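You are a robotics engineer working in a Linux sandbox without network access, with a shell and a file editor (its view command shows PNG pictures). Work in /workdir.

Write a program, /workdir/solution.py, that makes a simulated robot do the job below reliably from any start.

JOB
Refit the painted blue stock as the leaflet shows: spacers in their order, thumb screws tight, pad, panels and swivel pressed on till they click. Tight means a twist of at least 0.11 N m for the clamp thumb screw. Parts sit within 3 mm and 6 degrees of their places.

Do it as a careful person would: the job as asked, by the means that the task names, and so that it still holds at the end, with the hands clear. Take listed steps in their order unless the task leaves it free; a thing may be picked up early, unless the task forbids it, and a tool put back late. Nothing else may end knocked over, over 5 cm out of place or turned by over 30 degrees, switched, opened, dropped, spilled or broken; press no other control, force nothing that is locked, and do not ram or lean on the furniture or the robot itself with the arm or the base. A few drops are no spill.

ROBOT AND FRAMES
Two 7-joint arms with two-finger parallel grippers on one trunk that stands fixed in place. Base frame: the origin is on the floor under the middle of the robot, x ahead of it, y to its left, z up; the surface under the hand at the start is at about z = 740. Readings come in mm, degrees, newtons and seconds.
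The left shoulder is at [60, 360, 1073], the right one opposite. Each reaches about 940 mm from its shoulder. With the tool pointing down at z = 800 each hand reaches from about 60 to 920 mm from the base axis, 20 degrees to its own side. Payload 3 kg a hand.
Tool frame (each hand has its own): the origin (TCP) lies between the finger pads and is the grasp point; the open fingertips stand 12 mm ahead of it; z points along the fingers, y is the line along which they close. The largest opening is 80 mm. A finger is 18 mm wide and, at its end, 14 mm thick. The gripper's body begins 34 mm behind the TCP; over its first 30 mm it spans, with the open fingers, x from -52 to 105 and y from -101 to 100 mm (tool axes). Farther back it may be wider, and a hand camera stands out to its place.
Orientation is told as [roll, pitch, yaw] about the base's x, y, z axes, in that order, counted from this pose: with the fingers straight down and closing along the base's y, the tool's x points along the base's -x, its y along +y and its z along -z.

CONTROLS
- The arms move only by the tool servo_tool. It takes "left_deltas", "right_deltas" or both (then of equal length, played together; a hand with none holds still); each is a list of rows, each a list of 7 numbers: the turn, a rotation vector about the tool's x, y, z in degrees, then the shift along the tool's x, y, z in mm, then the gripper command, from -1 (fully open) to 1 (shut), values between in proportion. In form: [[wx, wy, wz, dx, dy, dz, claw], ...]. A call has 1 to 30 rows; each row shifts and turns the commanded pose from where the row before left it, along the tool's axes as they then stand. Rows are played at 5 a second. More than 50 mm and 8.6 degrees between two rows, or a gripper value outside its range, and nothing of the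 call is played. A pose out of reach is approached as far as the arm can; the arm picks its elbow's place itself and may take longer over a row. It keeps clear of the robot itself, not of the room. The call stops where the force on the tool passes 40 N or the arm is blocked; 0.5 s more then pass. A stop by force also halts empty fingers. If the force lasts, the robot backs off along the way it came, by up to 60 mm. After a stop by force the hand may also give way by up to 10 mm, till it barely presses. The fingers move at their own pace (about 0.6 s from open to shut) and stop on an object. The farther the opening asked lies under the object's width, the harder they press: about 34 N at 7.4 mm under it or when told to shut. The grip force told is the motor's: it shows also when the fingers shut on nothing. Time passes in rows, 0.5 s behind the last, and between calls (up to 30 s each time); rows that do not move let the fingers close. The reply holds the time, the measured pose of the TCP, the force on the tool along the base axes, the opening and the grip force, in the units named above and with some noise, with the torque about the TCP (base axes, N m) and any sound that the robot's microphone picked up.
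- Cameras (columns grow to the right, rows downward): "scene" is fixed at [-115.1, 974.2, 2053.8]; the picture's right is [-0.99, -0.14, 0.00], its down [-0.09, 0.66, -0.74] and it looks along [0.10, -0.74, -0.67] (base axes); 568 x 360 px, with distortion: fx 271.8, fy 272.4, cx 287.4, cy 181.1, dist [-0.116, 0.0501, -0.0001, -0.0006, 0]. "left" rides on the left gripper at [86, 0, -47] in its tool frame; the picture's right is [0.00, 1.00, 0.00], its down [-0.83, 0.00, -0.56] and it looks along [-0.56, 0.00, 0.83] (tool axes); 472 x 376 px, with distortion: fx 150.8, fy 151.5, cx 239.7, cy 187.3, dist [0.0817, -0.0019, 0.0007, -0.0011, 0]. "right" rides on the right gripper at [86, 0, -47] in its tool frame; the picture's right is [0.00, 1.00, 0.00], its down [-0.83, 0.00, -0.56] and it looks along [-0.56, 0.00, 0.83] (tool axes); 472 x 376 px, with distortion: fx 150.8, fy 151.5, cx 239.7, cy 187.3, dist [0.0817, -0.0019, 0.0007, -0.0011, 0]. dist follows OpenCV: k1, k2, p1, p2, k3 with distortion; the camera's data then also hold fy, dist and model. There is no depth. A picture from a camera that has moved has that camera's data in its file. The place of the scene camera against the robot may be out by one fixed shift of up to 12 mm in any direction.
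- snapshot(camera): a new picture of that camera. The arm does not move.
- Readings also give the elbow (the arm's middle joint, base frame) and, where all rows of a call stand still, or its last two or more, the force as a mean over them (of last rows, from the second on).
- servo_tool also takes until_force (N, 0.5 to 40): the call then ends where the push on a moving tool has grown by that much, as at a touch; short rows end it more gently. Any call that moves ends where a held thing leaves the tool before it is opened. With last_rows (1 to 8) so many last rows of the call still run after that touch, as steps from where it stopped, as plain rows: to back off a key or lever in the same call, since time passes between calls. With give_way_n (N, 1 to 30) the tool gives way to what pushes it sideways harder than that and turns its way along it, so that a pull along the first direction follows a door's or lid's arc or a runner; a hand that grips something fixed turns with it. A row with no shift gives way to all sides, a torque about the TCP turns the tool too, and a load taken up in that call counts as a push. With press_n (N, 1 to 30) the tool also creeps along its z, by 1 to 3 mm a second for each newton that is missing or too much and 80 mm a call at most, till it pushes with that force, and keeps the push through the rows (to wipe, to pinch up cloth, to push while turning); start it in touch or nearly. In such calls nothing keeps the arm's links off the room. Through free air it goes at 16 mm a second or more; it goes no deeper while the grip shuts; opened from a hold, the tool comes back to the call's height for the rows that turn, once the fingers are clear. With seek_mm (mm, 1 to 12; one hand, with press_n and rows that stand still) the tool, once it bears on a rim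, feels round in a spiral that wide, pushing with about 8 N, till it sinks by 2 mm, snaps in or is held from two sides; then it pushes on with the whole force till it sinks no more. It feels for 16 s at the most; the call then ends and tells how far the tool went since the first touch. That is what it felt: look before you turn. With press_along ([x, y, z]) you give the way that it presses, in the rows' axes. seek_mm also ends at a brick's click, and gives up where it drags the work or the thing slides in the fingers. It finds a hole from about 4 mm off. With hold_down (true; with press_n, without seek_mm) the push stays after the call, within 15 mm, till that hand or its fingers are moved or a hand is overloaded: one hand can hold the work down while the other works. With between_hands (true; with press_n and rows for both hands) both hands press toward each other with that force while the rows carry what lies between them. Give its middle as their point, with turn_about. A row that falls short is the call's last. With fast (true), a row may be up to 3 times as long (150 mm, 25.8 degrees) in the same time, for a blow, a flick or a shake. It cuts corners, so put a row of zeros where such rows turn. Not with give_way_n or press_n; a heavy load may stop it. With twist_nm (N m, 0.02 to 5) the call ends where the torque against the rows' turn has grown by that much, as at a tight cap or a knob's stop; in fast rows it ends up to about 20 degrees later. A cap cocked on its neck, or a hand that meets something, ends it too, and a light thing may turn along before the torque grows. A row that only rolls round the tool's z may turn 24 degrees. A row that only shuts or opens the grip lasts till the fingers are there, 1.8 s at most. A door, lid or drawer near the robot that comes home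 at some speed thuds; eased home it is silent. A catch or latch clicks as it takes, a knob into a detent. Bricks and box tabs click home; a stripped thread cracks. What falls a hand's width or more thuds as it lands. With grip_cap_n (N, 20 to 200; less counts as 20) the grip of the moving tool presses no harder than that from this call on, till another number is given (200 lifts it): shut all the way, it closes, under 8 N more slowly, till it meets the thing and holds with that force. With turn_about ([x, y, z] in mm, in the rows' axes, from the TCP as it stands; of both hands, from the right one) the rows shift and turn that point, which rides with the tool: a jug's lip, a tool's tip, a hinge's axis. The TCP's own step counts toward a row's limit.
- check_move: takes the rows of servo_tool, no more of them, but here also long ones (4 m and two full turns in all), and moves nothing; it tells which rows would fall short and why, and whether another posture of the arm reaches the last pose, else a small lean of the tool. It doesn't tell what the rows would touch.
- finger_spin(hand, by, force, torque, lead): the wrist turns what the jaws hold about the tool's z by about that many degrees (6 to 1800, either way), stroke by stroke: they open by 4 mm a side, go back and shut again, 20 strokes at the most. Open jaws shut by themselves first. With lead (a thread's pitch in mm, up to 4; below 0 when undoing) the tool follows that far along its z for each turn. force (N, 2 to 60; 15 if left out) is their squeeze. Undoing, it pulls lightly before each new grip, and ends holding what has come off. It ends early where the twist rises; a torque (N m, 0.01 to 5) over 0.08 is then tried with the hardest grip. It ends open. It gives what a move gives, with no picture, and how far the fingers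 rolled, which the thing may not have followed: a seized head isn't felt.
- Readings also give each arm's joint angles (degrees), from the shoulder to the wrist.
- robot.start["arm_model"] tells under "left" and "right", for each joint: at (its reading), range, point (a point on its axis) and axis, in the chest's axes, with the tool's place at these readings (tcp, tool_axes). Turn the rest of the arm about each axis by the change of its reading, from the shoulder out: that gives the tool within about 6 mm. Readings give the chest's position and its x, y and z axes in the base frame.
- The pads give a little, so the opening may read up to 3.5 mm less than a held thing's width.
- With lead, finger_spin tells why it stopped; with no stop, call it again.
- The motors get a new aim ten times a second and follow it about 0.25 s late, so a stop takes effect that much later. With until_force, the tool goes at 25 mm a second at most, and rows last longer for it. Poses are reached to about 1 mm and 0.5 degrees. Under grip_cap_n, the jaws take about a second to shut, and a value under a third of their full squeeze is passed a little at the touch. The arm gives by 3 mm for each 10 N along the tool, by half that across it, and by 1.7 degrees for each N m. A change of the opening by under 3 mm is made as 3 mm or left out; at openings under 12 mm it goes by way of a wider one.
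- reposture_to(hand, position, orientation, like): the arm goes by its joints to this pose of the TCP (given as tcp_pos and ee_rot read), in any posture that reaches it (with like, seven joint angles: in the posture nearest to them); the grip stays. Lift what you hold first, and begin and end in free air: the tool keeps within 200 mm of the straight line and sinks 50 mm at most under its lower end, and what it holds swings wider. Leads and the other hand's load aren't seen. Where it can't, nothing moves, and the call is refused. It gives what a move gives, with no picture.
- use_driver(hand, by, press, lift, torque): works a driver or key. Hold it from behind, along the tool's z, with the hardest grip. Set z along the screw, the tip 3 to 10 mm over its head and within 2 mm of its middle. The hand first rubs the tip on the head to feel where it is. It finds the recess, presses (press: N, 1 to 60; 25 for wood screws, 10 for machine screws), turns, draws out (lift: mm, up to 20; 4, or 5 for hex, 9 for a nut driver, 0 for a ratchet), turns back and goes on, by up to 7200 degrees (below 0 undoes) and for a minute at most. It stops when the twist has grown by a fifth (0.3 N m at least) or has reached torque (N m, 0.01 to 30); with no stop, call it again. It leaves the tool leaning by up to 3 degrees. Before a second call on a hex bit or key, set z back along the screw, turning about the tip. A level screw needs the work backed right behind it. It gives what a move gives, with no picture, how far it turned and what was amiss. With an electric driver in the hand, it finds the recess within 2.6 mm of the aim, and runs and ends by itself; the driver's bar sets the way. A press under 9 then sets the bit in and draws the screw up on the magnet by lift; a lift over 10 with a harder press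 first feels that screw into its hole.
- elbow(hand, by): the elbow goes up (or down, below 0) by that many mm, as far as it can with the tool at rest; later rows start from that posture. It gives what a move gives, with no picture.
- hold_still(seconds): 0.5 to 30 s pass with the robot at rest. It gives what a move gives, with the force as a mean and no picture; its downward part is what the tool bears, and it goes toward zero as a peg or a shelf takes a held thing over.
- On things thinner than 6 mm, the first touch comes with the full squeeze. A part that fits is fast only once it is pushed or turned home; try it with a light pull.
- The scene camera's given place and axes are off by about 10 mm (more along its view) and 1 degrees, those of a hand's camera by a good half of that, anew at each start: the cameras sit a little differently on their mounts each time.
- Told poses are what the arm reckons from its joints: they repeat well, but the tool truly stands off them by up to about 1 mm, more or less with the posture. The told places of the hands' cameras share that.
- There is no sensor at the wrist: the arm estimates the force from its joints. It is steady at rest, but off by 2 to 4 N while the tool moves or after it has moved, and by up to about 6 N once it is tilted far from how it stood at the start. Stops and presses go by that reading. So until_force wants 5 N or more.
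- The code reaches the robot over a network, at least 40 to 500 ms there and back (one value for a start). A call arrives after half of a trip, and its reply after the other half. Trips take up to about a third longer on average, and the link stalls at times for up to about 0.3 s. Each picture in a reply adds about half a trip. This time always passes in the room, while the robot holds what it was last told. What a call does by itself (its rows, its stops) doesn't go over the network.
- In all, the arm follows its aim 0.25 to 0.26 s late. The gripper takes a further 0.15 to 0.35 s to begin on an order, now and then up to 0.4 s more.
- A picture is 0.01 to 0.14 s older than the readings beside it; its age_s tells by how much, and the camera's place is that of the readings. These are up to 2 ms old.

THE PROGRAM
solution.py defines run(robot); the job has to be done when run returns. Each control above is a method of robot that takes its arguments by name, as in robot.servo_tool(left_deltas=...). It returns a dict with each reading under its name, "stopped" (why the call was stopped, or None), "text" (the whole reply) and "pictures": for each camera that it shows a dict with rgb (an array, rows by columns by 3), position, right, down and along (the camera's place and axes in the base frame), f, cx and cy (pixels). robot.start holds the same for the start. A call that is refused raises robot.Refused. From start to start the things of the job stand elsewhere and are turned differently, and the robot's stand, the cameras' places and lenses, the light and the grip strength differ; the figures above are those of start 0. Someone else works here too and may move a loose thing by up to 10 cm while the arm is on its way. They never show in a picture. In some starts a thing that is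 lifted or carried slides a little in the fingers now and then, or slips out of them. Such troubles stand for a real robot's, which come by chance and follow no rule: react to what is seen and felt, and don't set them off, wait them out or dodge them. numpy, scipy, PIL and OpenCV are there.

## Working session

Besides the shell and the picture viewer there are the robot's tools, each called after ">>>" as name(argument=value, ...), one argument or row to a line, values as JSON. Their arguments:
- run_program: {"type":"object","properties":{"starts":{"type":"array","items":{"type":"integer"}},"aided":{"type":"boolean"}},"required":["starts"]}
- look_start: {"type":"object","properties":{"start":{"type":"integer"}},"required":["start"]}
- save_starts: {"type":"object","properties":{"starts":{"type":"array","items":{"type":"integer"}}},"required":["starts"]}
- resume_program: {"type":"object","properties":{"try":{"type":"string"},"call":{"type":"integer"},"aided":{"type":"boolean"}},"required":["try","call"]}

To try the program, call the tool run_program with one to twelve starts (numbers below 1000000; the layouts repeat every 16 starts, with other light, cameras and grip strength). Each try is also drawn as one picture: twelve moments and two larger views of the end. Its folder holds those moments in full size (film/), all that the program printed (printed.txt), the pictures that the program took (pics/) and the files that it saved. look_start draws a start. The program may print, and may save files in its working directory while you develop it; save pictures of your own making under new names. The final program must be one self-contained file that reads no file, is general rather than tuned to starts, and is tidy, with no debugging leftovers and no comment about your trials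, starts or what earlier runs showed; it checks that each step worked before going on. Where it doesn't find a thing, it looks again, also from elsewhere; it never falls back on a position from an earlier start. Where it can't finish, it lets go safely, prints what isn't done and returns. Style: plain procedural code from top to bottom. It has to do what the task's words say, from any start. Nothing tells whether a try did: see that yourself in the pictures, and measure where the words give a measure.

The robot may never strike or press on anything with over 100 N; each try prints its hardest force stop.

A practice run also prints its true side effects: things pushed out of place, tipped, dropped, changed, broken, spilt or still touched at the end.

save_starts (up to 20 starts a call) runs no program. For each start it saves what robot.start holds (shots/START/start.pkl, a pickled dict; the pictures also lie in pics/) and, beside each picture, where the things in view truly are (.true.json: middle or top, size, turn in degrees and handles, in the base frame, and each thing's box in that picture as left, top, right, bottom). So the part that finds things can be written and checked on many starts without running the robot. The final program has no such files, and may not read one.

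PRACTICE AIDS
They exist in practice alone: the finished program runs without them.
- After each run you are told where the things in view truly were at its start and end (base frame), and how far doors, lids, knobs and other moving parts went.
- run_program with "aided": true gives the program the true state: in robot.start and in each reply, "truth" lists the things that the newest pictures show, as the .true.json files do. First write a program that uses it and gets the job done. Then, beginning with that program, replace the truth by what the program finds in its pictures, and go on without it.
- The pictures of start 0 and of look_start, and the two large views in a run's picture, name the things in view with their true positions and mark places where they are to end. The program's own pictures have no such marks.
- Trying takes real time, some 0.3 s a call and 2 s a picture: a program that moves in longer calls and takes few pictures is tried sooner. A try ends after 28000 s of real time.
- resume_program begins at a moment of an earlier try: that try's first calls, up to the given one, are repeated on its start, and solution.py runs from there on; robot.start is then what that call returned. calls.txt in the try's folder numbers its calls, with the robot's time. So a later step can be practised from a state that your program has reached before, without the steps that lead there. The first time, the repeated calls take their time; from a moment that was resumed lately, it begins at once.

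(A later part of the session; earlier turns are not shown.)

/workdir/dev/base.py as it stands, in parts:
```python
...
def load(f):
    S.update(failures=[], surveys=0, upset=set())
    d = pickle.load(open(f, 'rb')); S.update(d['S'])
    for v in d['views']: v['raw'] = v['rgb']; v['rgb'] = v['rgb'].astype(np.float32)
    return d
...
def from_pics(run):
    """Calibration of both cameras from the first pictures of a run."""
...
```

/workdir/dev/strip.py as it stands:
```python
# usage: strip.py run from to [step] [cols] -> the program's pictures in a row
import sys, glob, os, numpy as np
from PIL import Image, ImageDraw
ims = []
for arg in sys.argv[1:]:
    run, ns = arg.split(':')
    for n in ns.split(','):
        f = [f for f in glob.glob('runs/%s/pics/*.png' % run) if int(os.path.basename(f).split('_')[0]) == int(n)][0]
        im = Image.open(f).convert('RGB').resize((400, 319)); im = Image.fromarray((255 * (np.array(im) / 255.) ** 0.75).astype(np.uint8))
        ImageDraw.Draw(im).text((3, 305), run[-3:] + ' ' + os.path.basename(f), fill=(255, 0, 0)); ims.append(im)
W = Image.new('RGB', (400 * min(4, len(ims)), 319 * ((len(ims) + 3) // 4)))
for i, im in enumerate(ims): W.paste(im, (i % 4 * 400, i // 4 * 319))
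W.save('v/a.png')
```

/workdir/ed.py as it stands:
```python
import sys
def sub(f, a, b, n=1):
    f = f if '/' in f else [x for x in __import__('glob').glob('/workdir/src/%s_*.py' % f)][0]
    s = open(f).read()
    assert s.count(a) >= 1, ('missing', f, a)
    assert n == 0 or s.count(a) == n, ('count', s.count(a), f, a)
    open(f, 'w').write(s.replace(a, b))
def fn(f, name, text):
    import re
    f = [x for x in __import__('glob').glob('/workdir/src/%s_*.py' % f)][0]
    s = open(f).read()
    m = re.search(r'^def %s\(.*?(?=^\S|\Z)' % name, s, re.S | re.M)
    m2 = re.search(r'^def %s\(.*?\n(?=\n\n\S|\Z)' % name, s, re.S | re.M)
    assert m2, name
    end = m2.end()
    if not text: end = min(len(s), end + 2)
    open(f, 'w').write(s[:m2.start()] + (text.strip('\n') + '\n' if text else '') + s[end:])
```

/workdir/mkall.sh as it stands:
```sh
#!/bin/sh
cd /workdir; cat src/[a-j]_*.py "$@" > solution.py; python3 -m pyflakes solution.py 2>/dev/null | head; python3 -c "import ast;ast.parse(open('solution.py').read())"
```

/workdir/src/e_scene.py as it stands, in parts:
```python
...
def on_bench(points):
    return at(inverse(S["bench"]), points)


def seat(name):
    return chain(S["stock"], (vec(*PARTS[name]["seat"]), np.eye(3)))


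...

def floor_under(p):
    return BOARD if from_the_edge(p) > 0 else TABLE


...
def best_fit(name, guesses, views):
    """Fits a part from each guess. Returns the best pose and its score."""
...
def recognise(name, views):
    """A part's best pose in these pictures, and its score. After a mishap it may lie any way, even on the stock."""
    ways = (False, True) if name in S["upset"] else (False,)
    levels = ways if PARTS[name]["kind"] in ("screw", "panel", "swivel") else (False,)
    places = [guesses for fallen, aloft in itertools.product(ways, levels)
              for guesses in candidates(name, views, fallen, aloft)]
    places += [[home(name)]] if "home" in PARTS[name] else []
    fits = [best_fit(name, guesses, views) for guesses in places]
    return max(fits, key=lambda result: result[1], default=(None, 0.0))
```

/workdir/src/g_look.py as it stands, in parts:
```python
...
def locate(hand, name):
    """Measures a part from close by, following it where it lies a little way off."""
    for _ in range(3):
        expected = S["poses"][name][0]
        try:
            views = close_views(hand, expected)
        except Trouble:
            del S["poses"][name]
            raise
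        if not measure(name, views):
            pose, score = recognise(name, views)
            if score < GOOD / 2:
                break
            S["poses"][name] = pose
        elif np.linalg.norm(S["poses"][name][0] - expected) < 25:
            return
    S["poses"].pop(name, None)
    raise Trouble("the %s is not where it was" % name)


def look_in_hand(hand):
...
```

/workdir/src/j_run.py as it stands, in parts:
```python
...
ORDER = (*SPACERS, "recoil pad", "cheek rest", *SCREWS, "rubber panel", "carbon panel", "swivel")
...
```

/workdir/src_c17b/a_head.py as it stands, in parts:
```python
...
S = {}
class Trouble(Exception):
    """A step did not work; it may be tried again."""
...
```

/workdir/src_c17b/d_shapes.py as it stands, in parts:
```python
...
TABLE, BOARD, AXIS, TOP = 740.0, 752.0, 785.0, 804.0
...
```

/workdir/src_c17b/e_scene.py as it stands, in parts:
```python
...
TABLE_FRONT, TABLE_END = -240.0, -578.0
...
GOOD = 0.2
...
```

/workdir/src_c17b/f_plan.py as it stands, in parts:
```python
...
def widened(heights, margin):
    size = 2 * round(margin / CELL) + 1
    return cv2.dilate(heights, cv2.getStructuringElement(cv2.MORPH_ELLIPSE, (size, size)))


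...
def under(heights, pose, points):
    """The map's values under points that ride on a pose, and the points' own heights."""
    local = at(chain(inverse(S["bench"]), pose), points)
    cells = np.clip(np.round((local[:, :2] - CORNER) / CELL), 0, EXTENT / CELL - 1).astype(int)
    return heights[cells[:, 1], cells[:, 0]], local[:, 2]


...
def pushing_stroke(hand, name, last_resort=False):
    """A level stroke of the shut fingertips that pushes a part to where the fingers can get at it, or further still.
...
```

```bash
cd /workdir; cat > /tmp/e3.py <<'EOF'
exec(open('ed.py').read())
sub('e', '''    """A part's best pose in these pictures, and its score. After a mishap it may lie any way, even on the stock."""
    ways''', '''    """A part's best pose in these pictures, and its score. After a mishap it may lie any way, even on the stock.

    Places at which a close look has missed the part count less.
    """
    def promise(result):
        misses = sum(part == name and np.linalg.norm(p - result[0][0]) < 20 for part, p in S["misses"])
        return result[1] > GOOD / 2, result[1] * 0.5 ** misses

    ways''')
sub('e', '''    fits = [best_fit(name, guesses, views) for guesses in places]
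    return max(fits, key=lambda result: result[1], default=(None, 0.0))
''', '''    return max((best_fit(name, guesses, views) for guesses in places), key=promise, default=(None, 0.0))
''')
sub('g', '''    S["poses"].pop(name, None)
    raise Trouble("the %s is not where it was" % name)
''', '''    S["poses"].pop(name, None)
    S["misses"].append((name, expected))
    raise Trouble("the %s is not where it was" % name)
''')
sub('j', 'failures=[], surveys=0', 'failures=[], misses=[], surveys=0')
EOF
python3 /tmp/e3.py; sed -i 's/failures=\[\], surveys=0/failures=[], misses=[], surveys=0/' dev/base.py; grep -n "AT_SEAT\|ONLY\|SKIP\|UPSET\|RESUME\|failures" dev/trace.py; sed -n '/^def run/,$p' dev/trace.py | head -70; cat runs/097_start267/printed.txt
```

```text
25:                    left = DBG.setdefault('slip', {}).setdefault(name, [int(rng.integers(1, SLIP[2] if len(SLIP) > 2 else 9)) if rng.random() < SLIP[1] and (ONLY is None or name in ONLY) else 10000])
104:RESUME = None
107:UPSET = set()
108:SLIP = ONLY = None
109:SKIP = False
110:AT_SEAT = 0.0
114:    if AT_SEAT and name in ONLY and name not in DBG.setdefault('seatdrop', set()) and tool(hand)[0][2] > 830 and abs(on_bench(tool(hand)[0])[0]) < 60:
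116:        if rng.random() < AT_SEAT:
123:    if SKIP and DBG.get('tries', []).count(name) >= MAXTRY:
133:    global prepare, ORDER, RESUME
134:    if isinstance(RESUME, list):
135:        RESUME = ['/workdir/runs/%s.pkl' % r for r in RESUME]
136:        RESUME = min(RESUME, key=lambda f: abs((lambda d: d.get('S', d))(pickle.load(open(f, 'rb')))['reply']['time_s'] - robot.start['time_s']))
137:    if RESUME:
138:        st = pickle.load(open(RESUME, 'rb')); DBG['calls'] = int(RESUME[-8:-4]) if 'state' in RESUME else 0
144:            S.update(st); S.setdefault('failures', []); S.setdefault('stale', False); S.setdefault('stuck', set()); S.setdefault('upset', set()); S.setdefault('latched', False); S['upset'] |= UPSET; return True
def run(robot):
    global prepare, ORDER, RESUME
    if isinstance(RESUME, list):
        RESUME = ['/workdir/runs/%s.pkl' % r for r in RESUME]
        RESUME = min(RESUME, key=lambda f: abs((lambda d: d.get('S', d))(pickle.load(open(f, 'rb')))['reply']['time_s'] - robot.start['time_s']))
    if RESUME:
        st = pickle.load(open(RESUME, 'rb')); DBG['calls'] = int(RESUME[-8:-4]) if 'state' in RESUME else 0
        if 'S' in st:
            st['S']['poses'][st['name']] = st['result'][0]; st = st['S']
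        if EXP:
            S.update(st, robot=Counting(robot)); return EXP()
        def prepare():
            S.update(st); S.setdefault('failures', []); S.setdefault('stale', False); S.setdefault('stuck', set()); S.setdefault('upset', set()); S.setdefault('latched', False); S['upset'] |= UPSET; return True
        ORDER = [n for n in ORDER if n not in st['done']]
        if 'left_tcp_pos' not in robot.start: robot.start.update(st['reply'])
    _run(Counting(robot))
    log('END real %.0f' % (time.time() - DBG['t0']))
    S['robot'].snapshot(camera='left'); st = true_of('butt stock', S['stock'][0])
    if st:
        for n in ORDER:
            P = PARTS[n]['points']; R = turn((st['yaw'] + 90) * Z); want = np.array(st['centre']) + R @ (vec(*PARTS[n]['seat']) + (P.min(0) + P.max(0)) / 2)
            t = true_of(KEY[n], want)
            if t: log('FINAL', n, t['centre'] - want, 'yaw', t['yaw'] - st['yaw'], 'tilt', t['tilt'])
trying again: the cheek rest has slipped
done
```

```bash
cd /workdir; sed -n 57,92p src/g_look.py; sed -n 93,101p src/d_shapes.py; cat opt.sh; ls runs/097_start267/pics | grep png | sed 's/_.*//' | sort -n | awk '$1>450 && $1<900' | tr '\n' ' '; cat dev/ends.py; awk '$1>=1330 && $1<=1349 {printf "%s %s %s | ", $1,$2,$4}' runs/097_start275/calls.txt
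```

```text
def find_stock():
    start = S["robot"].start["pictures"]
    views = [view_of(start[hand], hand, tool=tool(hand), jaws=opening(hand)) for hand in HANDS if hand in start]
    for hand, y in (("left", 150), ("right", -150), ("left", 350), ("right", -350), (None, None)):
        pose, score = spot_stock(views)
        if score > 0.5:
            return place_bench(pose)
        if hand:
            move(other(hand), vec(450, -500 * SIDE[hand], 1100), upright())
            move(hand, vec(520, y, 1100), upright(), rest=1)
            views = [snap(hand)]
    raise Trouble("the stock is nowhere to be seen")


def calibrate(hand):
    """Finds how the hand's camera sits on its mount, and the stock with it, from all round the stock."""
    take_over(hand)
    for attempt in range(3):
        target = at(S["stock"], vec(0, -52 + (40 - 15 * attempt) * SIDE[hand], 19))
        views = []
        for yaw, roll, pitch, far in STOCK_SIGHTS:
            turns = [upright(SIDE[hand] * yaw, SIDE[hand] * roll, share * pitch) for share in (1, 0.7)]
            poses = [camera_pose(hand, target - far * R @ SIGHT, R) for R in turns]
            views += look(hand, poses[0] if strain(hand, poses[0]) < math.inf else poses[1])
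        S["white"][hand], masks, fits = board_colour(views), [covered(view) for view in views], []
        for depth in (0, 12, -12, 24):
            S["mount"][hand] = vec(0, 0, depth, 0, 0, 0)
            rough = spot_stock(views[:1])[0] or S["stock"]
            found = fit(STOCK, rough, views, masks, vec(5, 5, 2, 0.5, 0.5, 2), (10, 8, 6, 4, 2.5, 1.5, 1.5, 1.5), 5.0)
            fits.append((*found, S["mount"][hand]))
        pose, support, S["mount"][hand] = max(fits, key=lambda result: result[1])
        if support > 0.6:
            return place_bench(pose)
    raise Trouble("the %s camera could not be checked against the stock" % hand)


    SPACERS[1]: dict(plate(8, SPACER, COOL, 0.1, "grey", BUTT - 12, -302), floor=-0.2),
    SPACERS[2]: plate(8, SPACER, ((1.05, -0.96, -0.25, 0.0),), 0.15, "orange", BUTT - 20, -354.5),
    "recoil pad": plate(25.5, ((-12.6, 3), (-8.6, 0), (12.6, 0)), DARK, 0.15, "dark", BUTT - 37, -460.5),
    "cheek rest": shape_of(
        [np.vstack([box((x,), (-59.5, 59.5), (-z, z)) for x, z in ((16, 17.7), (0, 17.7), (-12.3, 11.5), (-14.5, 2))]),
         rod((16, -39, 0), (63.3, -39, 0), 3.9), rod((16, 39, 0), (63.3, 39, 0), 3.9)],
        COOL, unseen=[box((0, 16), (-59, 59), (-19, 19))], kind="cheek", colour="blue", angles=(0, 0),
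        grips=[(X, (0.75, y, 4), 30.6, abs(y) / 3) for y in (0, -15, 15)],
        spins=[], seat=(COMB - 16, -74.5, 0), clear=-35 * X),
#!/bin/sh
# usage: opt.sh 'python lines'  -> builds traced solution with options
cd /workdir; ./mkall.sh dev/trace.py; python3 - "$1" <<'P'
import sys
s=open('/workdir/solution.py').read().replace('#OPT', sys.argv[1]); open('/workdir/solution.py','w').write(s)
P
578 582 586 631 635 639 666 670 674 678 682 686 690 694 698 702 713 717 721 725 729 733 737 742 746 750 754 758 761 770 799 803 807 815 819 823 827 831 835 839 848 858 862 866 869 878 # usage: ends.py RUN -> last close picture of each start
import sys, glob, os, numpy as np
from PIL import Image, ImageDraw
ims = []
for d in sorted(glob.glob('runs/%s_start*' % sys.argv[1])):
    fs = sorted(glob.glob(d + '/pics/*.png'), key=lambda f: int(os.path.basename(f).split('_')[0]))
    im = Image.open(fs[-int(sys.argv[2]) if len(sys.argv) > 2 else -2]).convert('RGB').crop((0, 30, 472, 330))
    im = Image.fromarray((255 * (np.array(im) / 255.) ** 0.75).astype(np.uint8)); ImageDraw.Draw(im).text((3, 3), d[-3:], fill=(255, 0, 0)); ims.append(im)
W = Image.new('RGB', (472 * 3, 300 * ((len(ims) + 2) // 3)))
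for i, im in enumerate(ims): W.paste(im, (i % 3 * 472, i // 3 * 300))
W.save('v/a.png')
1330 1984.8 snapshot | 1331 1987.5 servo_tool | 1332 1988.4 servo_tool | 1333 1989.7 servo_tool | 1334 1991.0 servo_tool | 1335 1991.2 check_move | 1336 1992.5 servo_tool | 1337 1996.8 servo_tool | 1338 1997.8 servo_tool | 1339 1998.9 servo_tool | 1340 2000.2 servo_tool | 1341 2001.1 servo_tool | 1342 2001.3 check_move | 1343 2002.3 servo_tool | 1344 2006.0 servo_tool | 1345 2006.8 servo_tool | 1346 2007.2 check_move | 1347 2010.2 servo_tool | 1348 2011.3 servo_tool | 1349 2011.5 snapshot | 
```

```bash
cd /workdir; python3 dev/strip.py 097_start267:678,682,686,690,702,713,717,721,737,742,746,750,770,799,803,807
```

```text
(no output)
```

View /workdir/v/a.png

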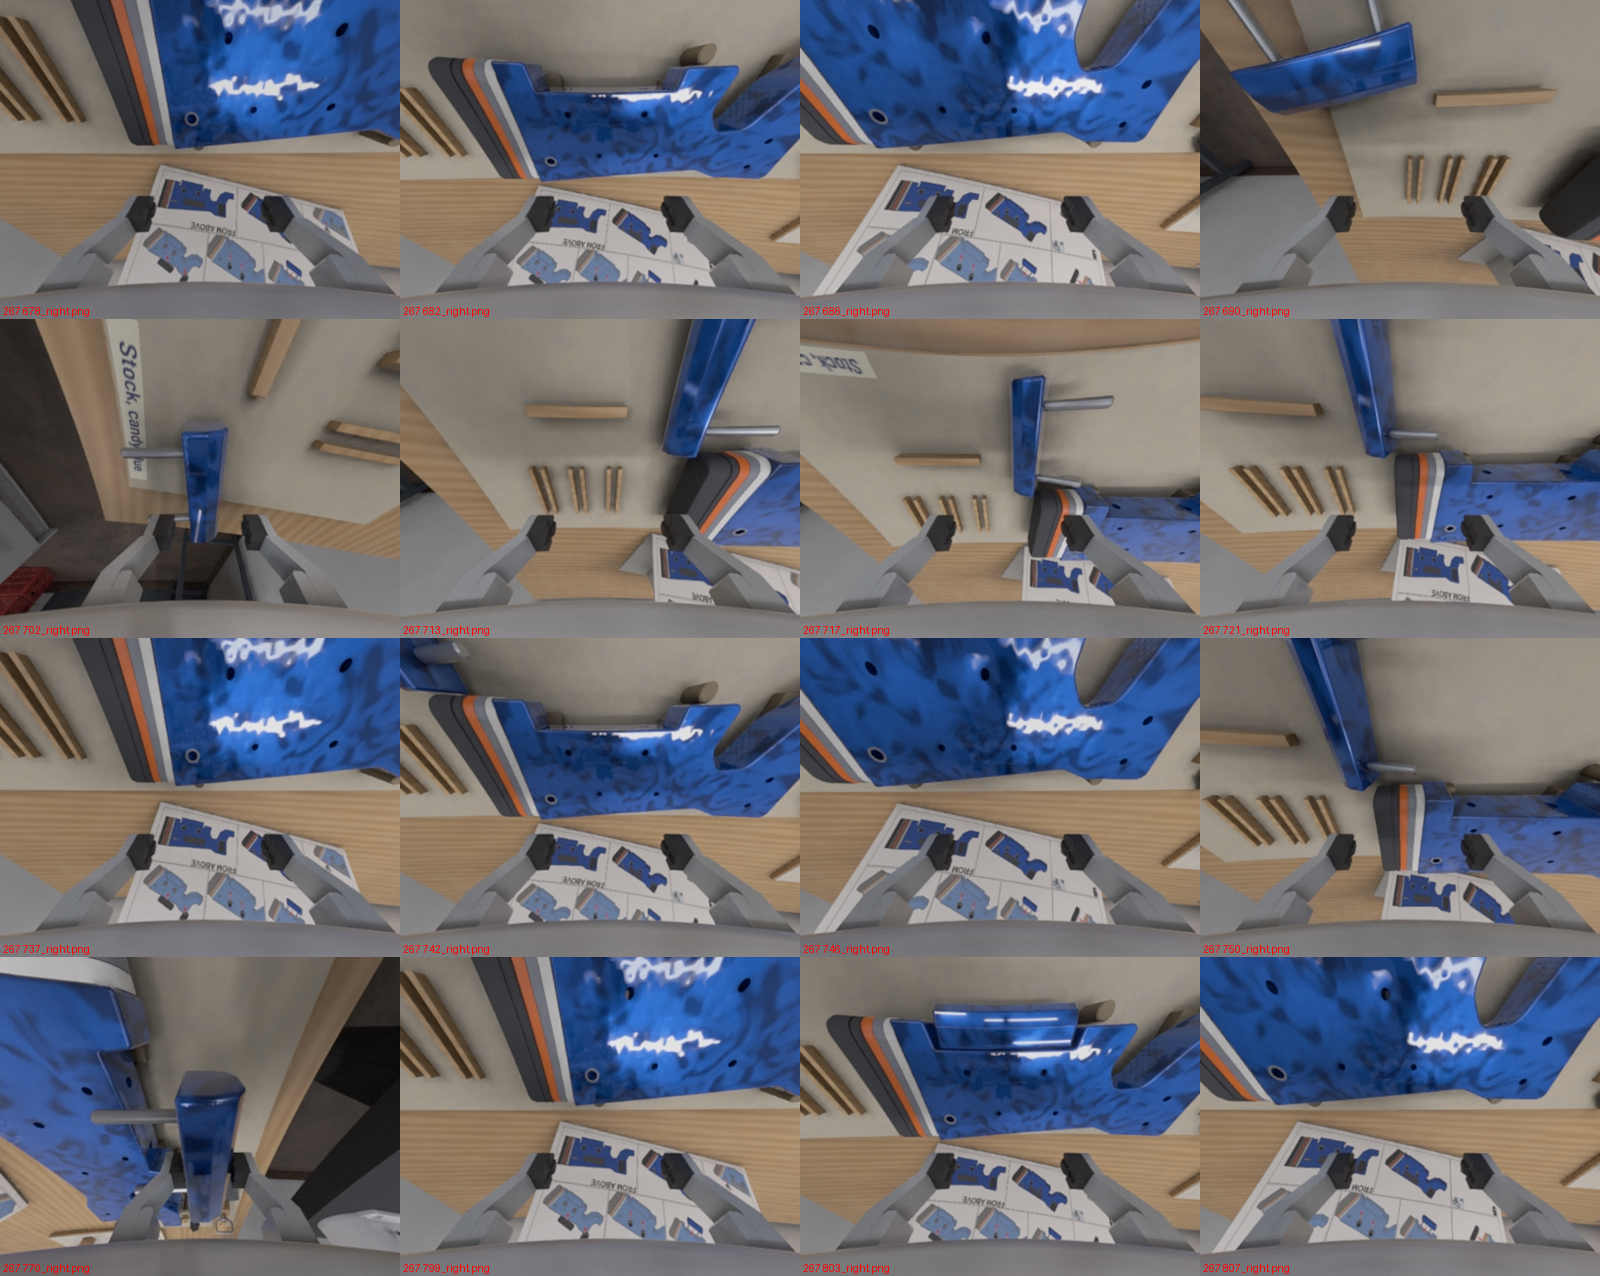

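```bash
cd /workdir; sed -i "s/S.setdefault('failures', \[\]);/S.setdefault('failures', []); S.setdefault('misses', []);/" dev/trace.py; ./opt.sh "
_prep0 = prepare
ALL = ORDER
ORDER = ('swivel',)
def prepare():
    _prep0()
    for n in ALL[:-1]: S['poses'][n] = seat(n); S['done'].add(n)
    S['poses'].pop('swivel'); S['upset'].add('swivel'); return True
"; python3 -c "import ast;ast.parse(open('solution.py').read())"; grep -n "_prep0" solution.py | head -2; grep -n "^def run\|^_run\|^def prepare" solution.py
```

```text
2437:_prep0 = prepare
2441:    _prep0()
2238:def prepare():
2290:def run(robot):
2408:_run = run
2440:def prepare():
2445:def run(robot):
```

>>> resume_program(
  try="097_start275",
  call=1349,
  aided=true,
)

```text
start 275: the program ran to its end; ended at 2346 s after 280 calls; force stops 0; side effects: none; picture: runs/098_start275/film.png
truly, at the start (base frame, mm): white butt spacer middle [635.0, -364.0, 771.0], turned 0.0 degrees; grey butt spacer middle [635.0, -259.0, 771.0], turned 0.0 degrees; orange butt spacer middle [635.0, -312.0, 771.0], turned 0.0 degrees; blue cheek rest middle [458.0, -405.0, 771.0], turned -170.0 degrees; black recoil pad middle [635.0, -418.0, 771.0], turned 0.0 degrees; clamp thumb screw middle [766.0, 186.0, 749.0], turned -37.0 degrees; clamp thumb screw middle [477.0, 54.0, 766.0], turned 89.0 degrees; carbon side panel middle [755.0, 100.0, 748.0], turned -87.0 degrees; rubber grip panel middle [563.0, 367.0, 762.0], turned -144.0 degrees; blue butt stock middle [626.0, 43.0, 785.0], turned -90.0 degrees; beige work board middle [580.0, -30.0, 764.0], turned -90.0 degrees; stock leaflet middle [891.0, -59.0, 873.0], turned -86.0 degrees
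truly, at the end (base frame, mm): white butt spacer middle [623.0, -127.0, 784.0], turned -1.0 degrees; grey butt spacer middle [623.0, -135.0, 784.0], turned -1.0 degrees; orange butt spacer middle [623.0, -143.0, 784.0], turned -1.0 degrees; blue cheek rest middle [586.0, -29.0, 785.0], turned -91.0 degrees; black recoil pad middle [623.0, -161.0, 785.0], turned -1.0 degrees; clamp thumb screw middle [597.0, -69.0, 808.0], turned 163.0 degrees; clamp thumb screw middle [599.0, 9.0, 808.0], turned -135.0 degrees; carbon side panel middle [648.0, -4.0, 805.0], turned 89.0 degrees; rubber grip panel middle [651.0, 142.0, 806.0], turned -91.0 degrees; push button swivel middle [492.0, 468.0, 747.0], turned -68.0 degrees; blue butt stock middle [625.0, 44.0, 785.0], turned -91.0 degrees; beige work board middle [580.0, -29.0, 764.0], turned -90.0 degrees; stock leaflet middle [893.0, -58.0, 873.0], turned -86.0 degrees; brass rod guide middle [715.0, 495.0, 767.0], turned -90.0 degrees; patch tin middle [715.0, 590.0, 767.0], turned -90.0 degrees; yellow spout cap middle [810.0, 515.0, 772.0], turned -90.0 degrees
trying again: the right camera could not be checked against the stock
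trying again: the right camera could not be checked against the stock
trying again: the right camera could not be checked against the stock
not done: swivel
```

```bash
cd /workdir; cat > dev/mkstate.py <<'EOF'
# usage: mkstate.py run done_count -> /workdir/dev/st.pkl
exec(open('dev/base.py').read())
run=sys.argv[1]; from_pics(run)
for n in ORDER[:int(sys.argv[2])]: S['poses'][n]=seat(n); S['done'].add(n)
S['leaflet score']=0
pickle.dump({k:S[k] for k in ('mount','white','stock','bench','poses','leaflet','leaflet score','done')},open('dev/st.pkl','wb'))
EOF
python3 dev/mkstate.py 097_start275 9; ./opt.sh "
ORDER = ('swivel',)
def prepare():
    S.update(pickle.load(open('/workdir/dev/st.pkl', 'rb')))
    S['poses'].pop('swivel'); S['upset'].add('swivel'); return True
"
```

```text
(no output)
```

>>> resume_program(
  try="097_start275",
  call=1349,
  aided=true,
)

```text
start 275: the program ran to its end; ended at 2229 s after 190 calls; force stops 0; side effects: none; picture: runs/099_start275/film.png
truly, at the start (base frame, mm): white butt spacer middle [635.0, -364.0, 771.0], turned 0.0 degrees; grey butt spacer middle [635.0, -259.0, 771.0], turned 0.0 degrees; orange butt spacer middle [635.0, -312.0, 771.0], turned 0.0 degrees; blue cheek rest middle [458.0, -405.0, 771.0], turned -170.0 degrees; black recoil pad middle [635.0, -418.0, 771.0], turned 0.0 degrees; clamp thumb screw middle [766.0, 186.0, 749.0], turned -37.0 degrees; clamp thumb screw middle [477.0, 54.0, 766.0], turned 89.0 degrees; carbon side panel middle [755.0, 100.0, 748.0], turned -87.0 degrees; rubber grip panel middle [563.0, 367.0, 762.0], turned -144.0 degrees; blue butt stock middle [626.0, 43.0, 785.0], turned -90.0 degrees; beige work board middle [580.0, -30.0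, 764.0], turned -90.0 degrees; stock leaflet middle [891.0, -59.0, 873.0], turned -86.0 degrees
truly, at the end (base frame, mm): white butt spacer middle [623.0, -127.0, 784.0], turned -1.0 degrees; grey butt spacer middle [623.0, -135.0, 784.0], turned -1.0 degrees; orange butt spacer middle [623.0, -143.0, 784.0], turned -1.0 degrees; blue cheek rest middle [586.0, -29.0, 785.0], turned -91.0 degrees; black recoil pad middle [623.0, -161.0, 785.0], turned -1.0 degrees; clamp thumb screw middle [597.0, -69.0, 808.0], turned 163.0 degrees; carbon side panel middle [648.0, -4.0, 805.0], turned 89.0 degrees; rubber grip panel middle [651.0, 142.0, 806.0], turned -91.0 degrees; push button swivel middle [411.0, 389.0, 748.0], turned 160.0 degrees; brass rod guide middle [715.0, 495.0, 767.0], turned -90.0 degrees; patch tin middle [715.0, 590.0, 767.0], turned -90.0 degrees; yellow spout cap middle [810.0, 515.0, 772.0], turned -90.0 degrees; red spout cap middle [810.0, 595.0, 772.0], turned -90.0 degrees
trying again: the swivel cannot be set upright
trying again: the swivel cannot be set upright
trying again: the swivel cannot be set upright
trying again: the swivel cannot be set upright
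```

```bash
cd /workdir; ./fl.sh 275 170 | head -40; sed -n 59,141p src/h_handle.py; sed -n 266,280p src/f_plan.py; sed -n 385,540p src/f_plan.py
```

```text
   0  2012   survey
  16  2025       heard: thud
  31  2040    leaflet [ 170. -108.    0.] 4.3 score 0.62
  31  2040 PART swivel real 27
  31  2040   recover swivel
  43  2063    fit swivel score 0.41 at [-218.   340.8  747.1] yaw -3.3 tilt 83.5 | err [-0.9 -0.1 -0.3] true yaw 160.0 tilt 85 pics [8]
  45  2070 TROUBLE <run_path>.Trouble: the swivel cannot be set upright ['refit', 'f', 'refit', 'f', 'recover']
  47  2073 PART swivel real 43
  47  2073   survey
  79  2105    leaflet [ 170. -108.    0.] 4.3 score 0.60
  79  2105   recover swivel
  93  2117    fit swivel score 0.42 at [-218.1  340.8  747.8] yaw -5.6 tilt 84.4 | err [-0.9 -0.1  0.3] true yaw 160.0 tilt 85 pics [18]
  93  2117    fit swivel score 0.42 at [-218.1  340.8  747.8] yaw -6.0 tilt 84.5 | err [-1.  -0.1  0.4] true yaw 160.0 tilt 85 pics [18]
  95  2124 TROUBLE <run_path>.Trouble: the swivel cannot be set upright ['refit', 'f', 'refit', 'f', 'recover']
  97  2126 PART swivel real 67
  97  2126   survey
 128  2157    leaflet [ 170. -108.    0.] 4.3 score 0.62
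 128  2157   recover swivel
 140  2168    fit swivel score 0.44 at [-218.1  340.7  747.3] yaw -4.4 tilt 83.9 | err [-1.  -0.2 -0.1] true yaw 160.0 tilt 85 pics [28]
 140  2168    fit swivel score 0.44 at [-218.1  340.7  747.3] yaw -4.2 tilt 83.8 | err [-0.9 -0.2 -0.1] true yaw 160.0 tilt 85 pics [28]
 142  2175 TROUBLE <run_path>.Trouble: the swivel cannot be set upright ['refit', 'f', 'refit', 'f', 'recover']
 144  2177 PART swivel real 93
 144  2177   survey
 174  2208    leaflet [ 170. -108.    0.] 4.3 score 0.61
 174  2208   recover swivel
 186  2218    fit swivel score 0.43 at [-218.1  340.8  747.4] yaw -4.5 tilt 83.8 | err [-1.  -0.1 -0. ] true yaw 160.0 tilt 85 pics [38]
 186  2218    fit swivel score 0.43 at [-218.1  340.8  747.5] yaw -5.0 tilt 84.1 | err [-1.  -0.1  0.1] true yaw 160.0 tilt 85 pics [38]
 188  2226 TROUBLE <run_path>.Trouble: the swivel cannot be set upright ['refit', 'f', 'refit', 'f', 'recover']
def rearrange(hand, name, away=0.0):
    """Carries a part to a free place from which it can go straight to its seat, or else nudges it so that it can
    be gripped. One that has fallen over goes by way of the other hand. Returns whether any of this could be done."""
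    if has_fallen(name, S["poses"][name]):
        park(hand)
        stroke, plan = None, rescue(hand, name)
    else:
        stroke = levelling_stroke(hand, name)
        plan = None if stroke else relocation(hand, name, away)
    if plan:
        carry(hand, name, *plan)
        return True
    return nudge(hand, name, stroke or pushing_stroke(hand, name))


def nudge(hand, name, stroke):
    """Does a planned stroke, if there is one. Returns whether there was."""
    if not stroke:
        return False
    start, by, after = stroke
    approach(hand, name, *start, 0)
    S["failures"].pop()
    short = np.linalg.norm(by) - feel(hand, by, 7, 4)
    S["poses"][name] = after[0] - short * unit(by) * vec(1, 1, 0), after[1]
    shift(hand, -4 * unit(by) if by[2] == 0 else 4 * Z, step=2)
    shift(hand, 30 * Z, step=10)
    return True


def push_clear(hand, name):
    """Pushes a stray part that the fingers have missed twice to a roomier place. Returns whether it did."""
    place = S["poses"][name][0]
    missed = sum(np.linalg.norm(p - place) < 65 for p, _ in S["failures"])
    stroke = missed > 1 and not at_home(name) and pushing_stroke(hand, name)
    if stroke:
        S["failures"].clear()
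    return nudge(hand, name, stroke)


def set_aside(name, away=0.0):
    hand = hand_for(name)
    take_over(hand)
    locate(hand, name)
    if not rearrange(hand, name, away):
        raise Trouble("there is no way to move the %s" % name)


def carry(hand, name, grasp, place):
    pick(hand, name, grasp.get("given", grasp))
    if "given" in grasp:
        pass_on(hand, grasp, place)
        hand = other(hand)
        take_over(hand)
    if name == "swivel":
        return drop_in(hand, name)
    touch_down(hand, place)
    let_go(hand)


def pass_on(giver, grasp, place):
    """The other hand comes in from its side and grips the part that the giver holds up; the giver then leaves."""
    taker, name = other(giver), S["held"][giver][0]
    travel(giver, *holding_pose(giver, grasp["meeting"]))
    shift(giver, 0.0, rest=1)
    check_grip(giver)
    p, R = chain(chain(tool(giver), S["held"][giver][1]), grasp["pose"])
    travel(taker, p - 60 * R[:, 2] + 150 * SIDE[taker] * Y, R, grasp["jaws"])
    stopped = move(taker, p - 60 * R[:, 2], step=15) or settle(taker, p, guard=9, step=5)
    missed = stopped or abs(grip(taker, 0) - grasp["width"]) > 3.5
    if missed:
        S["failures"].append(chain(S["held"][giver][3], grasp["given"]["pose"]))
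    else:
        del S["held"][giver]
        S["held"][taker] = [name, inverse(grasp["pose"]), opening(taker), place]
    hand, jaws = (taker, grasp["jaws"]) if missed else (giver, grasp["given"]["jaws"])
    grip(hand, jaws)
    shift(hand, -60 * tool(hand)[1][:, 2], step=8)
    shift(hand, 150 * SIDE[hand] * Y)
    park(hand)
    if missed:
        raise Trouble("the %s was not passed on" % name)


def rescue_grasps(name):
    """Ways to take up a part that has fallen over."""
    found, shape = [], FALLEN[name]
    for rank, side, spare in itertools.product(range(len(shape["grips"])), (1, -1), (14, 8)):
        across, down, centre, width = shape["grips"][rank]
        y, points = side * across, hand_points(width + spare, width)
        for angle, cant, back in itertools.product(range(-45, 46, 15), shape.get("cants", (0,)), (0, 2, 4)):
            z = turn(-angle * y) @ down
            pose = (centre - back * z, np.c_[np.cross(y, z), y, z] @ turn(cant * X))
            if at(inverse(pose), PARTS[name]["points"])[:, 2].min() > -31:
                found.append(dict(pose=pose, width=width, jaws=width + spare, points=points, style=(rank, side, angle),
                                  cost=rank / 4 + abs(angle) / 10 + abs(cant) / 3 + back + 1.5 * (14 - spare)))
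    return found


def offers(giver, name, wanted):
    """Those wanted grasps that the other hand can take while the giver holds up a fallen part, with what that needs."""
    styles, pairs, found = set(), [], []
    for cost, given in ranked(margin_maps(name), giver, S["poses"][name], rescue_grasps(name)):
        if given["style"] not in styles:
            styles.add(given["style"])
            points, room = swept(given)
            tree = cKDTree(points)
            for grasp in wanted:
                more, place = meeting({giver: given["pose"], other(giver): grasp["pose"]})
                if place:
                    offer = dict(grasp, cost=cost + more + grasp["cost"], given=given, meeting=place)
                    pairs.append((tree, room, offer))
    for tree, room, grasp in sorted(pairs, key=lambda pair: pair[2]["cost"]):
        points, needed = swept(grasp)
        gaps, nearest = tree.query(points, distance_upper_bound=15)
        if (gaps > needed + room[nearest % len(room)]).all():
            found.append(grasp)
        if len(found) >= 100:
            break
    return found


def rescue(giver, name):
    """An offer that both arms can do, and where the other hand then puts the part; None if there is none.

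    The swivel, which stands up only in a hole, goes straight to its seat.
    """
    taker, pose = other(giver), S["poses"][name]
    if name == "swivel":
        found = offers(giver, name, final_grasps(margin_maps(name), taker, name))[:12]
        plans = [(grasp, chain(grasp["delivery"], inverse(grasp["pose"]))) for grasp in found]
    else:
        wanted = sorted(grasps(name), key=lambda grasp: grasp["cost"])[:250]
        plans = parkings(taker, name, offers(giver, name, wanted), 0.0)
    for grasp, place in plans:
        if (reachable(giver, [chain(where, grasp["given"]["pose"]) for where in (pose, grasp["meeting"])])
                and reachable(taker, [chain(where, grasp["pose"]) for where in (grasp["meeting"], place)])):
            return grasp, place
    return None


def on_its_lugs(name, pose):
    """The pose that a panel which has tipped onto a long edge has once it is level again; else the pose itself."""
    p, R = pose
    foot = p - 8 * R[:, 2]
    tipped = name == "carbon panel" and abs(R[2, 0]) > 0.25 and foot[2] < floor_under(foot) + 3
    return (vec(foot[0], foot[1], floor_under(foot) + 8), turn(heading(R[:, 0]) * Z)) if tipped else pose


def cramped(maps, name, pose):
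    return clearance(maps[2][0], pose, PARTS[name]["points"]) < -3


def cheapest_stroke(hand, plans):
    """Of (cost, tool pose, shift, the part's pose afterwards), the cheapest that the arm can do, without its cost."""
    for _, pose, by, after in sorted((plan for plan in plans if plan[0] < math.inf), key=lambda plan: plan[0])[:12]:
        if reachable(hand, [pose, (pose[0] + by, pose[1])]):
            return pose, by, after
    return None


def levelling_stroke(hand, name):
    """A slanting stroke of the shut fingertips that presses a tipped panel's raised edge down."""
    maps, normal = margin_maps(name), S["poses"][name][1][:, 2]
    level = on_its_lugs(name, S["poses"][name])
    if normal @ level[1][:, 2] > 0.99 or cramped(maps, name, level) or not ranked(maps, hand, level, grasps(name)):
        return None
    uphill = -unit(normal * vec(1, 1, 0))
    end, by = level[0] + 6 * uphill + 20.2 * Z, 18 * uphill - 10 * Z
    turns = [upright(heading(uphill) + yaw) for yaw in range(0, 360, 90)]
    plans = [(awkwardness(maps, hand, (end, R), hand_points(0)), (end - by, R), by, level) for R in turns]
    return cheapest_stroke(hand, plans)


def free_run(heights, name, way):
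    """The lengths, in steps of 10 mm, by which a part can slide along a way without running into anything.

    What the map shows within the part's own outline cannot be in its way.
    """
    (p, R), hull, lengths, outline = S["poses"][name], PARTS[name]["hull"], [], np.zeros_like(heights)
    allowed = np.maximum(*under(heights, (p, R), hull)) + 1
    enter(outline, on_bench(at((p, R), hull)))
    heights = np.where(widened(outline, 2) > 0, TABLE, heights)
    for length in range(10, 260, 10):
        x, y, _ = on_bench(p + length * way)
        if (under(heights, (p + length * way, R), hull)[0] > allowed).any() or min(x - TABLE_FRONT, y - TABLE_END) < 40:
            break
        lengths.append(length)
    return lengths


def pushing_stroke(hand, name, last_resort=False):
    """A level stroke of the shut fingertips that pushes a part to where the fingers can get at it, or further still.

    As a last resort, a place where they only just fit will do, or a part of the way there.
    """
    def prospect(by):
        after = on_its_lugs(name, (p + by, R))
        onward = ranked(maps if last_resort else maps[:2], hand, after, choices)
        trouble = 20 * cramped(maps, name, after) + 8 * (abs(from_the_edge(after[0])) < 20)
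        return onward[0][0] / 4 + trouble if onward else math.inf

    (p, R), maps, plans = S["poses"][name], margin_maps(name), []
    choices = rescue_grasps(name) if has_fallen(name, (p, R)) else grasps(name)[::3]
    edge = heading(R[:, np.abs(R[2, :2]).argmin()])
    lenient = cv2.erode(maps[-1][0], np.ones((3, 3), np.uint8))
    for angle in range(0, 360, 15):
        way = S["bench"][1] @ turn(angle * Z) @ X
        lengths = free_run(lenient, name, way)
        enough = next((length for length in lengths[:2] + lengths[2::3] if prospect(length * way) < math.inf), None)
        if enough is None:
            continue
        oblique = abs(math.sin(math.radians(2 * (heading(way) - edge)))) * (name not in SCREWS)
        lengths = [length for length in lengths if length <= enough + 30 and (last_resort or length > enough - 30)]
        costs = {length: min(prospect(length * way), 40 if last_resort else math.inf) + 35 * oblique + enough / 15
                 - (length - enough) / 5 for length in lengths}
        for cost, pose, run in pushers(maps, hand, at((p, R), PARTS[name]["pieces"][0]), way, max(costs) + 10):
            more, length = min(((costs[length], length) for length in costs if length < run), default=(math.inf, 0))
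            plans.append((cost + more, pose, (length + 10) * way, (p + length * way, R)))
    return cheapest_stroke(hand, plans)


def pushers(maps, hand, body, way, most):
    """Tool poses with the shut fingertips low behind a body, as (cost, pose, how far they can go along a way)."""
    points, middle, found = hand_points(0), body.mean(0), []
    along = (body - middle) @ way
    behind, rear = middle + (along.min() - 5) * way, body[along < along.min() + 2]
    highest = min(max(middle[2], rear[:, 2].mean() - 3), body[:, 2].max() - 4)
    for yaw, skew, roll, pitch in itertools.product(range(0, 360, 90), (0, 14, -14), (0, 12, -12), (0, 7, 11, -7, -16)):
        R = upright(heading(way) + yaw + skew, roll, pitch)
        tips = points[points[:, 2] > 14.5 - np.ptp(body[:, 2])] @ R.T
        for aside in (0, 6, -6):
            p = behind + aside * np.cross(way, Z) - (tips @ way).max() * way - 10 * R[:, 2]
            p[2] = highest - tips[:, 2].min()
            rooms = (clearance(maps[-1][0], (p + length * way, R), points) - 1.5 for length in range(0, most + 1, 10))
            rooms = list(itertools.takewhile(lambda room: room > 0, rooms))
            if len(rooms) > 2:
                low, run = p - min(rooms) * Z, 10 * (len(rooms) - 1)
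                cost = max(awkwardness(maps, hand, (low + share * run * way, R), points) for share in (0, 0.5, 1))
                found.append((cost + abs(aside) / 2 + abs(skew) / 3, (low, R), run))
    return found
```

```bash
cd /workdir; ls runs/099_start275/*.pkl | head; sed -n 140,156p src/d_shapes.py; sed -n 5,56p src/f_plan.py; sed -n 281,290p src/f_plan.py; sed -n 92,101p src/f_plan.py; python3 dev/strip.py 099_start275:$(ls runs/099_start275/pics | grep png | sed 's/_.*//' | sort -n | sed -n '9,12p' | tr '\n' ',' | sed 's/,$//')
```

```text
runs/099_start275/fit008.pkl
runs/099_start275/fit018.pkl
runs/099_start275/fit028.pkl
runs/099_start275/fit038.pkl
runs/099_start275/state0031.pkl
runs/099_start275/state0047.pkl
runs/099_start275/state0097.pkl
runs/099_start275/state0144.pkl
runs/099_start275/survey007.pkl
runs/099_start275/survey017.pkl
                   grips=[(R @ Y, R @ X, R @ vec(-7.5, 0, -8.5), 12.8)
                          for R in (turn(roll * Z) for roll in (0, -18, 18))])}

WORK_BOARD = box((-200, 108), (-502, 356), (TABLE, BOARD))
RACKS = [box((-38, 53), (y - 10.5, y + 10.5), (BOARD, 764)) for y in (-302, -354.5, -407)]
FIXTURES = [box((-172, -142), (182, 337), (BOARD, 772)), box((-72, -21), (266, 288), (BOARD, 764)),
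            box((43, 64), (227, 328), (BOARD, 764)), box((-111, -99), (-393, -291), (BOARD, 764)), *RACKS]
PEGS = [rod((x, y, BOARD), (x, y, 788), 7.5)
        for x, y in ((-70, 14), (-77, 152), (-53, 174), (34, 133), (70, 97), (73, -140))]
NEIGHBOUR = [box((14, 330), (376, 700), (TABLE, 753)), box((60, 330), (425, 700), (TABLE, 800)),
             box((200, 330), (385, 700), (TABLE, 920))]
LEAFLET = [box((8 * i, 260), (-222, 222), (TABLE, TABLE + 11 * i + 6)) for i in range(25)]

GRIPPER_ROW = 335
CAMERA, SIGHT = vec(86, 0, -47), vec(-0.562, 0, 0.827)
FINGER = np.vstack([skin((-9, 9), (0, 14), (-3, 12.5), 4.7), skin((-10, 10), (0, 21), (-15, -9), 7),
                    skin((-13, 13), (0, 33), (-35, -25), 9)])
CELL = 2.0
LOOSE_TOP = 791.0
WRIST_RANGE = (-195.0, 100.0)
ELBOW_UP = [-20.0, -17.0, 0.0, 149.0, 0.0, 48.0, -20.0]
REACH, STEEPEST, UPPER_ARM, FOREARM = 808.0, 54.0, 326.6, 392.8
MEETING = vec(500, 0, 960)
BUTT_ZONE = box((-200, 125), (-268, -160), (BOARD,))
COMB_ZONE = box((-240, -40), (-150, 0), (BOARD,))


def enter(heights, piece):
    """Raises a height map to the top of a convex piece given in the bench frame."""
    hull = cv2.convexHull(((piece[:, :2] - CORNER) / CELL).astype(np.float32))
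    layer = cv2.fillConvexPoly(np.zeros_like(heights), np.round(hull * 8).astype(np.int32), piece[:, 2].max(), shift=3)
    np.maximum(heights, layer, out=heights)


def height_map(*left_out):
    heights = np.full((EXTENT[::-1] / CELL).astype(int), TABLE, np.float32)
    fixed = [(dict(pieces=[WORK_BOARD, *FIXTURES, *NEIGHBOUR]), S["bench"]), (dict(pieces=LEAFLET), S["leaflet"])]
    for shape, pose in fixed + standing(*left_out):
        for piece in shape["pieces"]:
            enter(heights, on_bench(at(pose, piece)))
    return heights


def widened(heights, margin):
    size = 2 * round(margin / CELL) + 1
    return cv2.dilate(heights, cv2.getStructuringElement(cv2.MORPH_ELLIPSE, (size, size)))


def margin_maps(*left_out):
    """Height maps from roomy to tight, each with the cost of needing it."""
    heights = height_map(*left_out)
    return [(widened(heights, 8), 0.0), (widened(heights, 4), 3.0), (widened(heights, 2), 7.0), (heights, 14.0)]


def under(heights, pose, points):
    """The map's values under points that ride on a pose, and the points' own heights."""
    local = at(chain(inverse(S["bench"]), pose), points)
    cells = np.clip(np.round((local[:, :2] - CORNER) / CELL), 0, EXTENT / CELL - 1).astype(int)
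    return heights[cells[:, 1], cells[:, 0]], local[:, 2]


def clearance(heights, pose, points):
    below, own = under(heights, pose, points)
    return (own - below).min()


def from_shoulder(hand, pose):
    return at(pose, vec(0, 0, -215)) - vec(60, 360 * SIDE[hand], 1073)

def ranked(maps, hand, pose, choices):
    """The grasps that can be taken on a part in this pose, as (cost, grasp), the cheapest first."""
    costs = []
    for grasp in choices:
        tool_pose = chain(pose, grasp["pose"])
        if abs(tool_pose[1][2, 1]) < grasp.get("slope", 0.5) and tool_pose[1][2, 2] < -0.5:
            costs.append((grasp["cost"] + awkwardness(maps, hand, tool_pose, grasp["points"]), grasp))
    return sorted((entry for entry in costs if entry[0] < math.inf), key=lambda entry: entry[0])


def awkwardness(maps, hand, pose, points):
    """Cost of a tool pose among the things on the bench: infinite where the hand does not fit."""
    cost = strain(hand, pose)
    if cost == math.inf or clearance(maps[-1][0], pose, points) < 0.7:
        return math.inf
    cost += 12 * sum(np.linalg.norm(pose[0] - p) < 10 and np.abs(np.diag(R.T @ pose[1])).min() > 0.97
                     for p, R in S["failures"])
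    return cost + next(extra for heights, extra in maps if clearance(heights, pose, points) >= 0.7)
```

View /workdir/v/a.png

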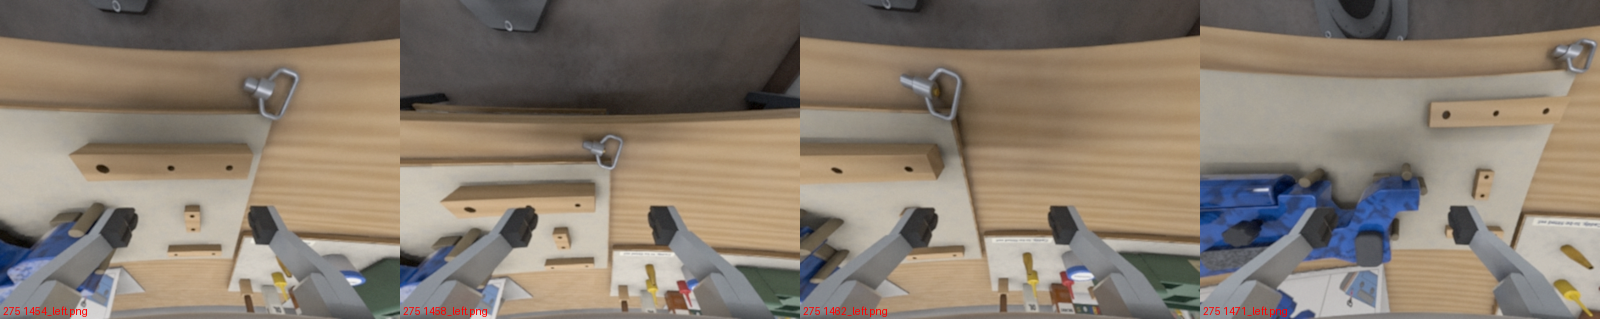

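```bash
cd /workdir; cat > /tmp/e4.py <<'EOF'
exec(open('ed.py').read())
sub('f', '''    for length in range(10, 260, 10):
        x, y, _ = on_bench(p + length * way)
        if (under(heights, (p + length * way, R), hull)[0] > allowed).any() or min(x - TABLE_FRONT, y - TABLE_END) < 40:
            break
''', '''    for length in range(10, 260, 10):
        place = p + length * way
        if (under(heights, (place, R), hull)[0] > allowed).any() or from_the_brink(place) < margin:
            break
''')
sub('f', '''    heights = np.where(widened(outline, 2) > 0, TABLE, heights)
''', '''    heights, margin = np.where(widened(outline, 2) > 0, TABLE, heights), min(40, from_the_brink(p) - 1)
''')
sub('f', '''    """The lengths, in steps of 10 mm, by which a part can slide along a way without running into anything.
''', '''    """The lengths, in steps of 10 mm, by which a part can slide along a way, clear of things and the table's brink.
''')
sub('e', '''def floor_under(p):''', '''def from_the_brink(p):
    """How far a point is from the table's near edges."""
    x, y, _ = on_bench(p)
    return min(x - TABLE_FRONT, y - TABLE_END)


def floor_under(p):''')
EOF
python3 /tmp/e4.py; cat > dev/t275b.py <<'EOF'
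exec(open('dev/base.py').read())
d=load('runs/099_start275/fit018.pkl'); S['poses']['swivel']=d['result'][0]
reachable=lambda *a,**k: True
st=pushing_stroke('left','swivel')
print(st and (on_bench(st[0][0]),st[1],on_bench(st[2][0])))
EOF
python3 dev/t275b.py; ./opt.sh "
ORDER = ('swivel',)
def prepare():
    S.update(pickle.load(open('/workdir/dev/st.pkl', 'rb')))
    S['poses'].pop('swivel'); S['upset'].add('swivel'); return True
"
```

```text
(array([-197.4 ,  317.68,  768.65]), array([26.2 , 96.51,  0.  ]), array([-155.4 ,  421.67,  752.16]))
```

>>> resume_program(
  try="097_start275",
  call=1349,
  aided=true,
)

```text
start 275: the program ran to its end; ended at 2326 s after 229 calls; force stops 0; side effects: none; picture: runs/100_start275/film.png
truly, at the start (base frame, mm): white butt spacer middle [635.0, -364.0, 771.0], turned 0.0 degrees; grey butt spacer middle [635.0, -259.0, 771.0], turned 0.0 degrees; orange butt spacer middle [635.0, -312.0, 771.0], turned 0.0 degrees; blue cheek rest middle [458.0, -405.0, 771.0], turned -170.0 degrees; black recoil pad middle [635.0, -418.0, 771.0], turned 0.0 degrees; clamp thumb screw middle [766.0, 186.0, 749.0], turned -37.0 degrees; clamp thumb screw middle [477.0, 54.0, 766.0], turned 89.0 degrees; carbon side panel middle [755.0, 100.0, 748.0], turned -87.0 degrees; rubber grip panel middle [563.0, 367.0, 762.0], turned -144.0 degrees; blue butt stock middle [626.0, 43.0, 785.0], turned -90.0 degrees; beige work board middle [580.0, -30.0, 764.0], turned -90.0 degrees; stock leaflet middle [891.0, -59.0, 873.0], turned -86.0 degrees
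truly, at the end (base frame, mm): white butt spacer middle [623.0, -127.0, 784.0], turned -1.0 degrees; grey butt spacer middle [623.0, -135.0, 784.0], turned -1.0 degrees; orange butt spacer middle [623.0, -143.0, 784.0], turned -1.0 degrees; blue cheek rest middle [586.0, -29.0, 785.0], turned -91.0 degrees; black recoil pad middle [623.0, -161.0, 785.0], turned -1.0 degrees; clamp thumb screw middle [597.0, -69.0, 808.0], turned 163.0 degrees; clamp thumb screw middle [599.0, 9.0, 808.0], turned -135.0 degrees; carbon side panel middle [648.0, -3.0, 805.0], turned 89.0 degrees; rubber grip panel middle [651.0, 142.0, 806.0], turned -91.0 degrees; push button swivel middle [654.0, -101.0, 815.0], turned 85.0 degrees; blue butt stock middle [625.0, 44.0, 785.0], turned -91.0 degrees; beige work board middle [580.0, -29.0, 764.0], turned -90.0 degrees; stock leaflet middle [893.0, -58.0, 873.0], turned -86.0 degrees
trying again: the swivel is not where it was
done
```

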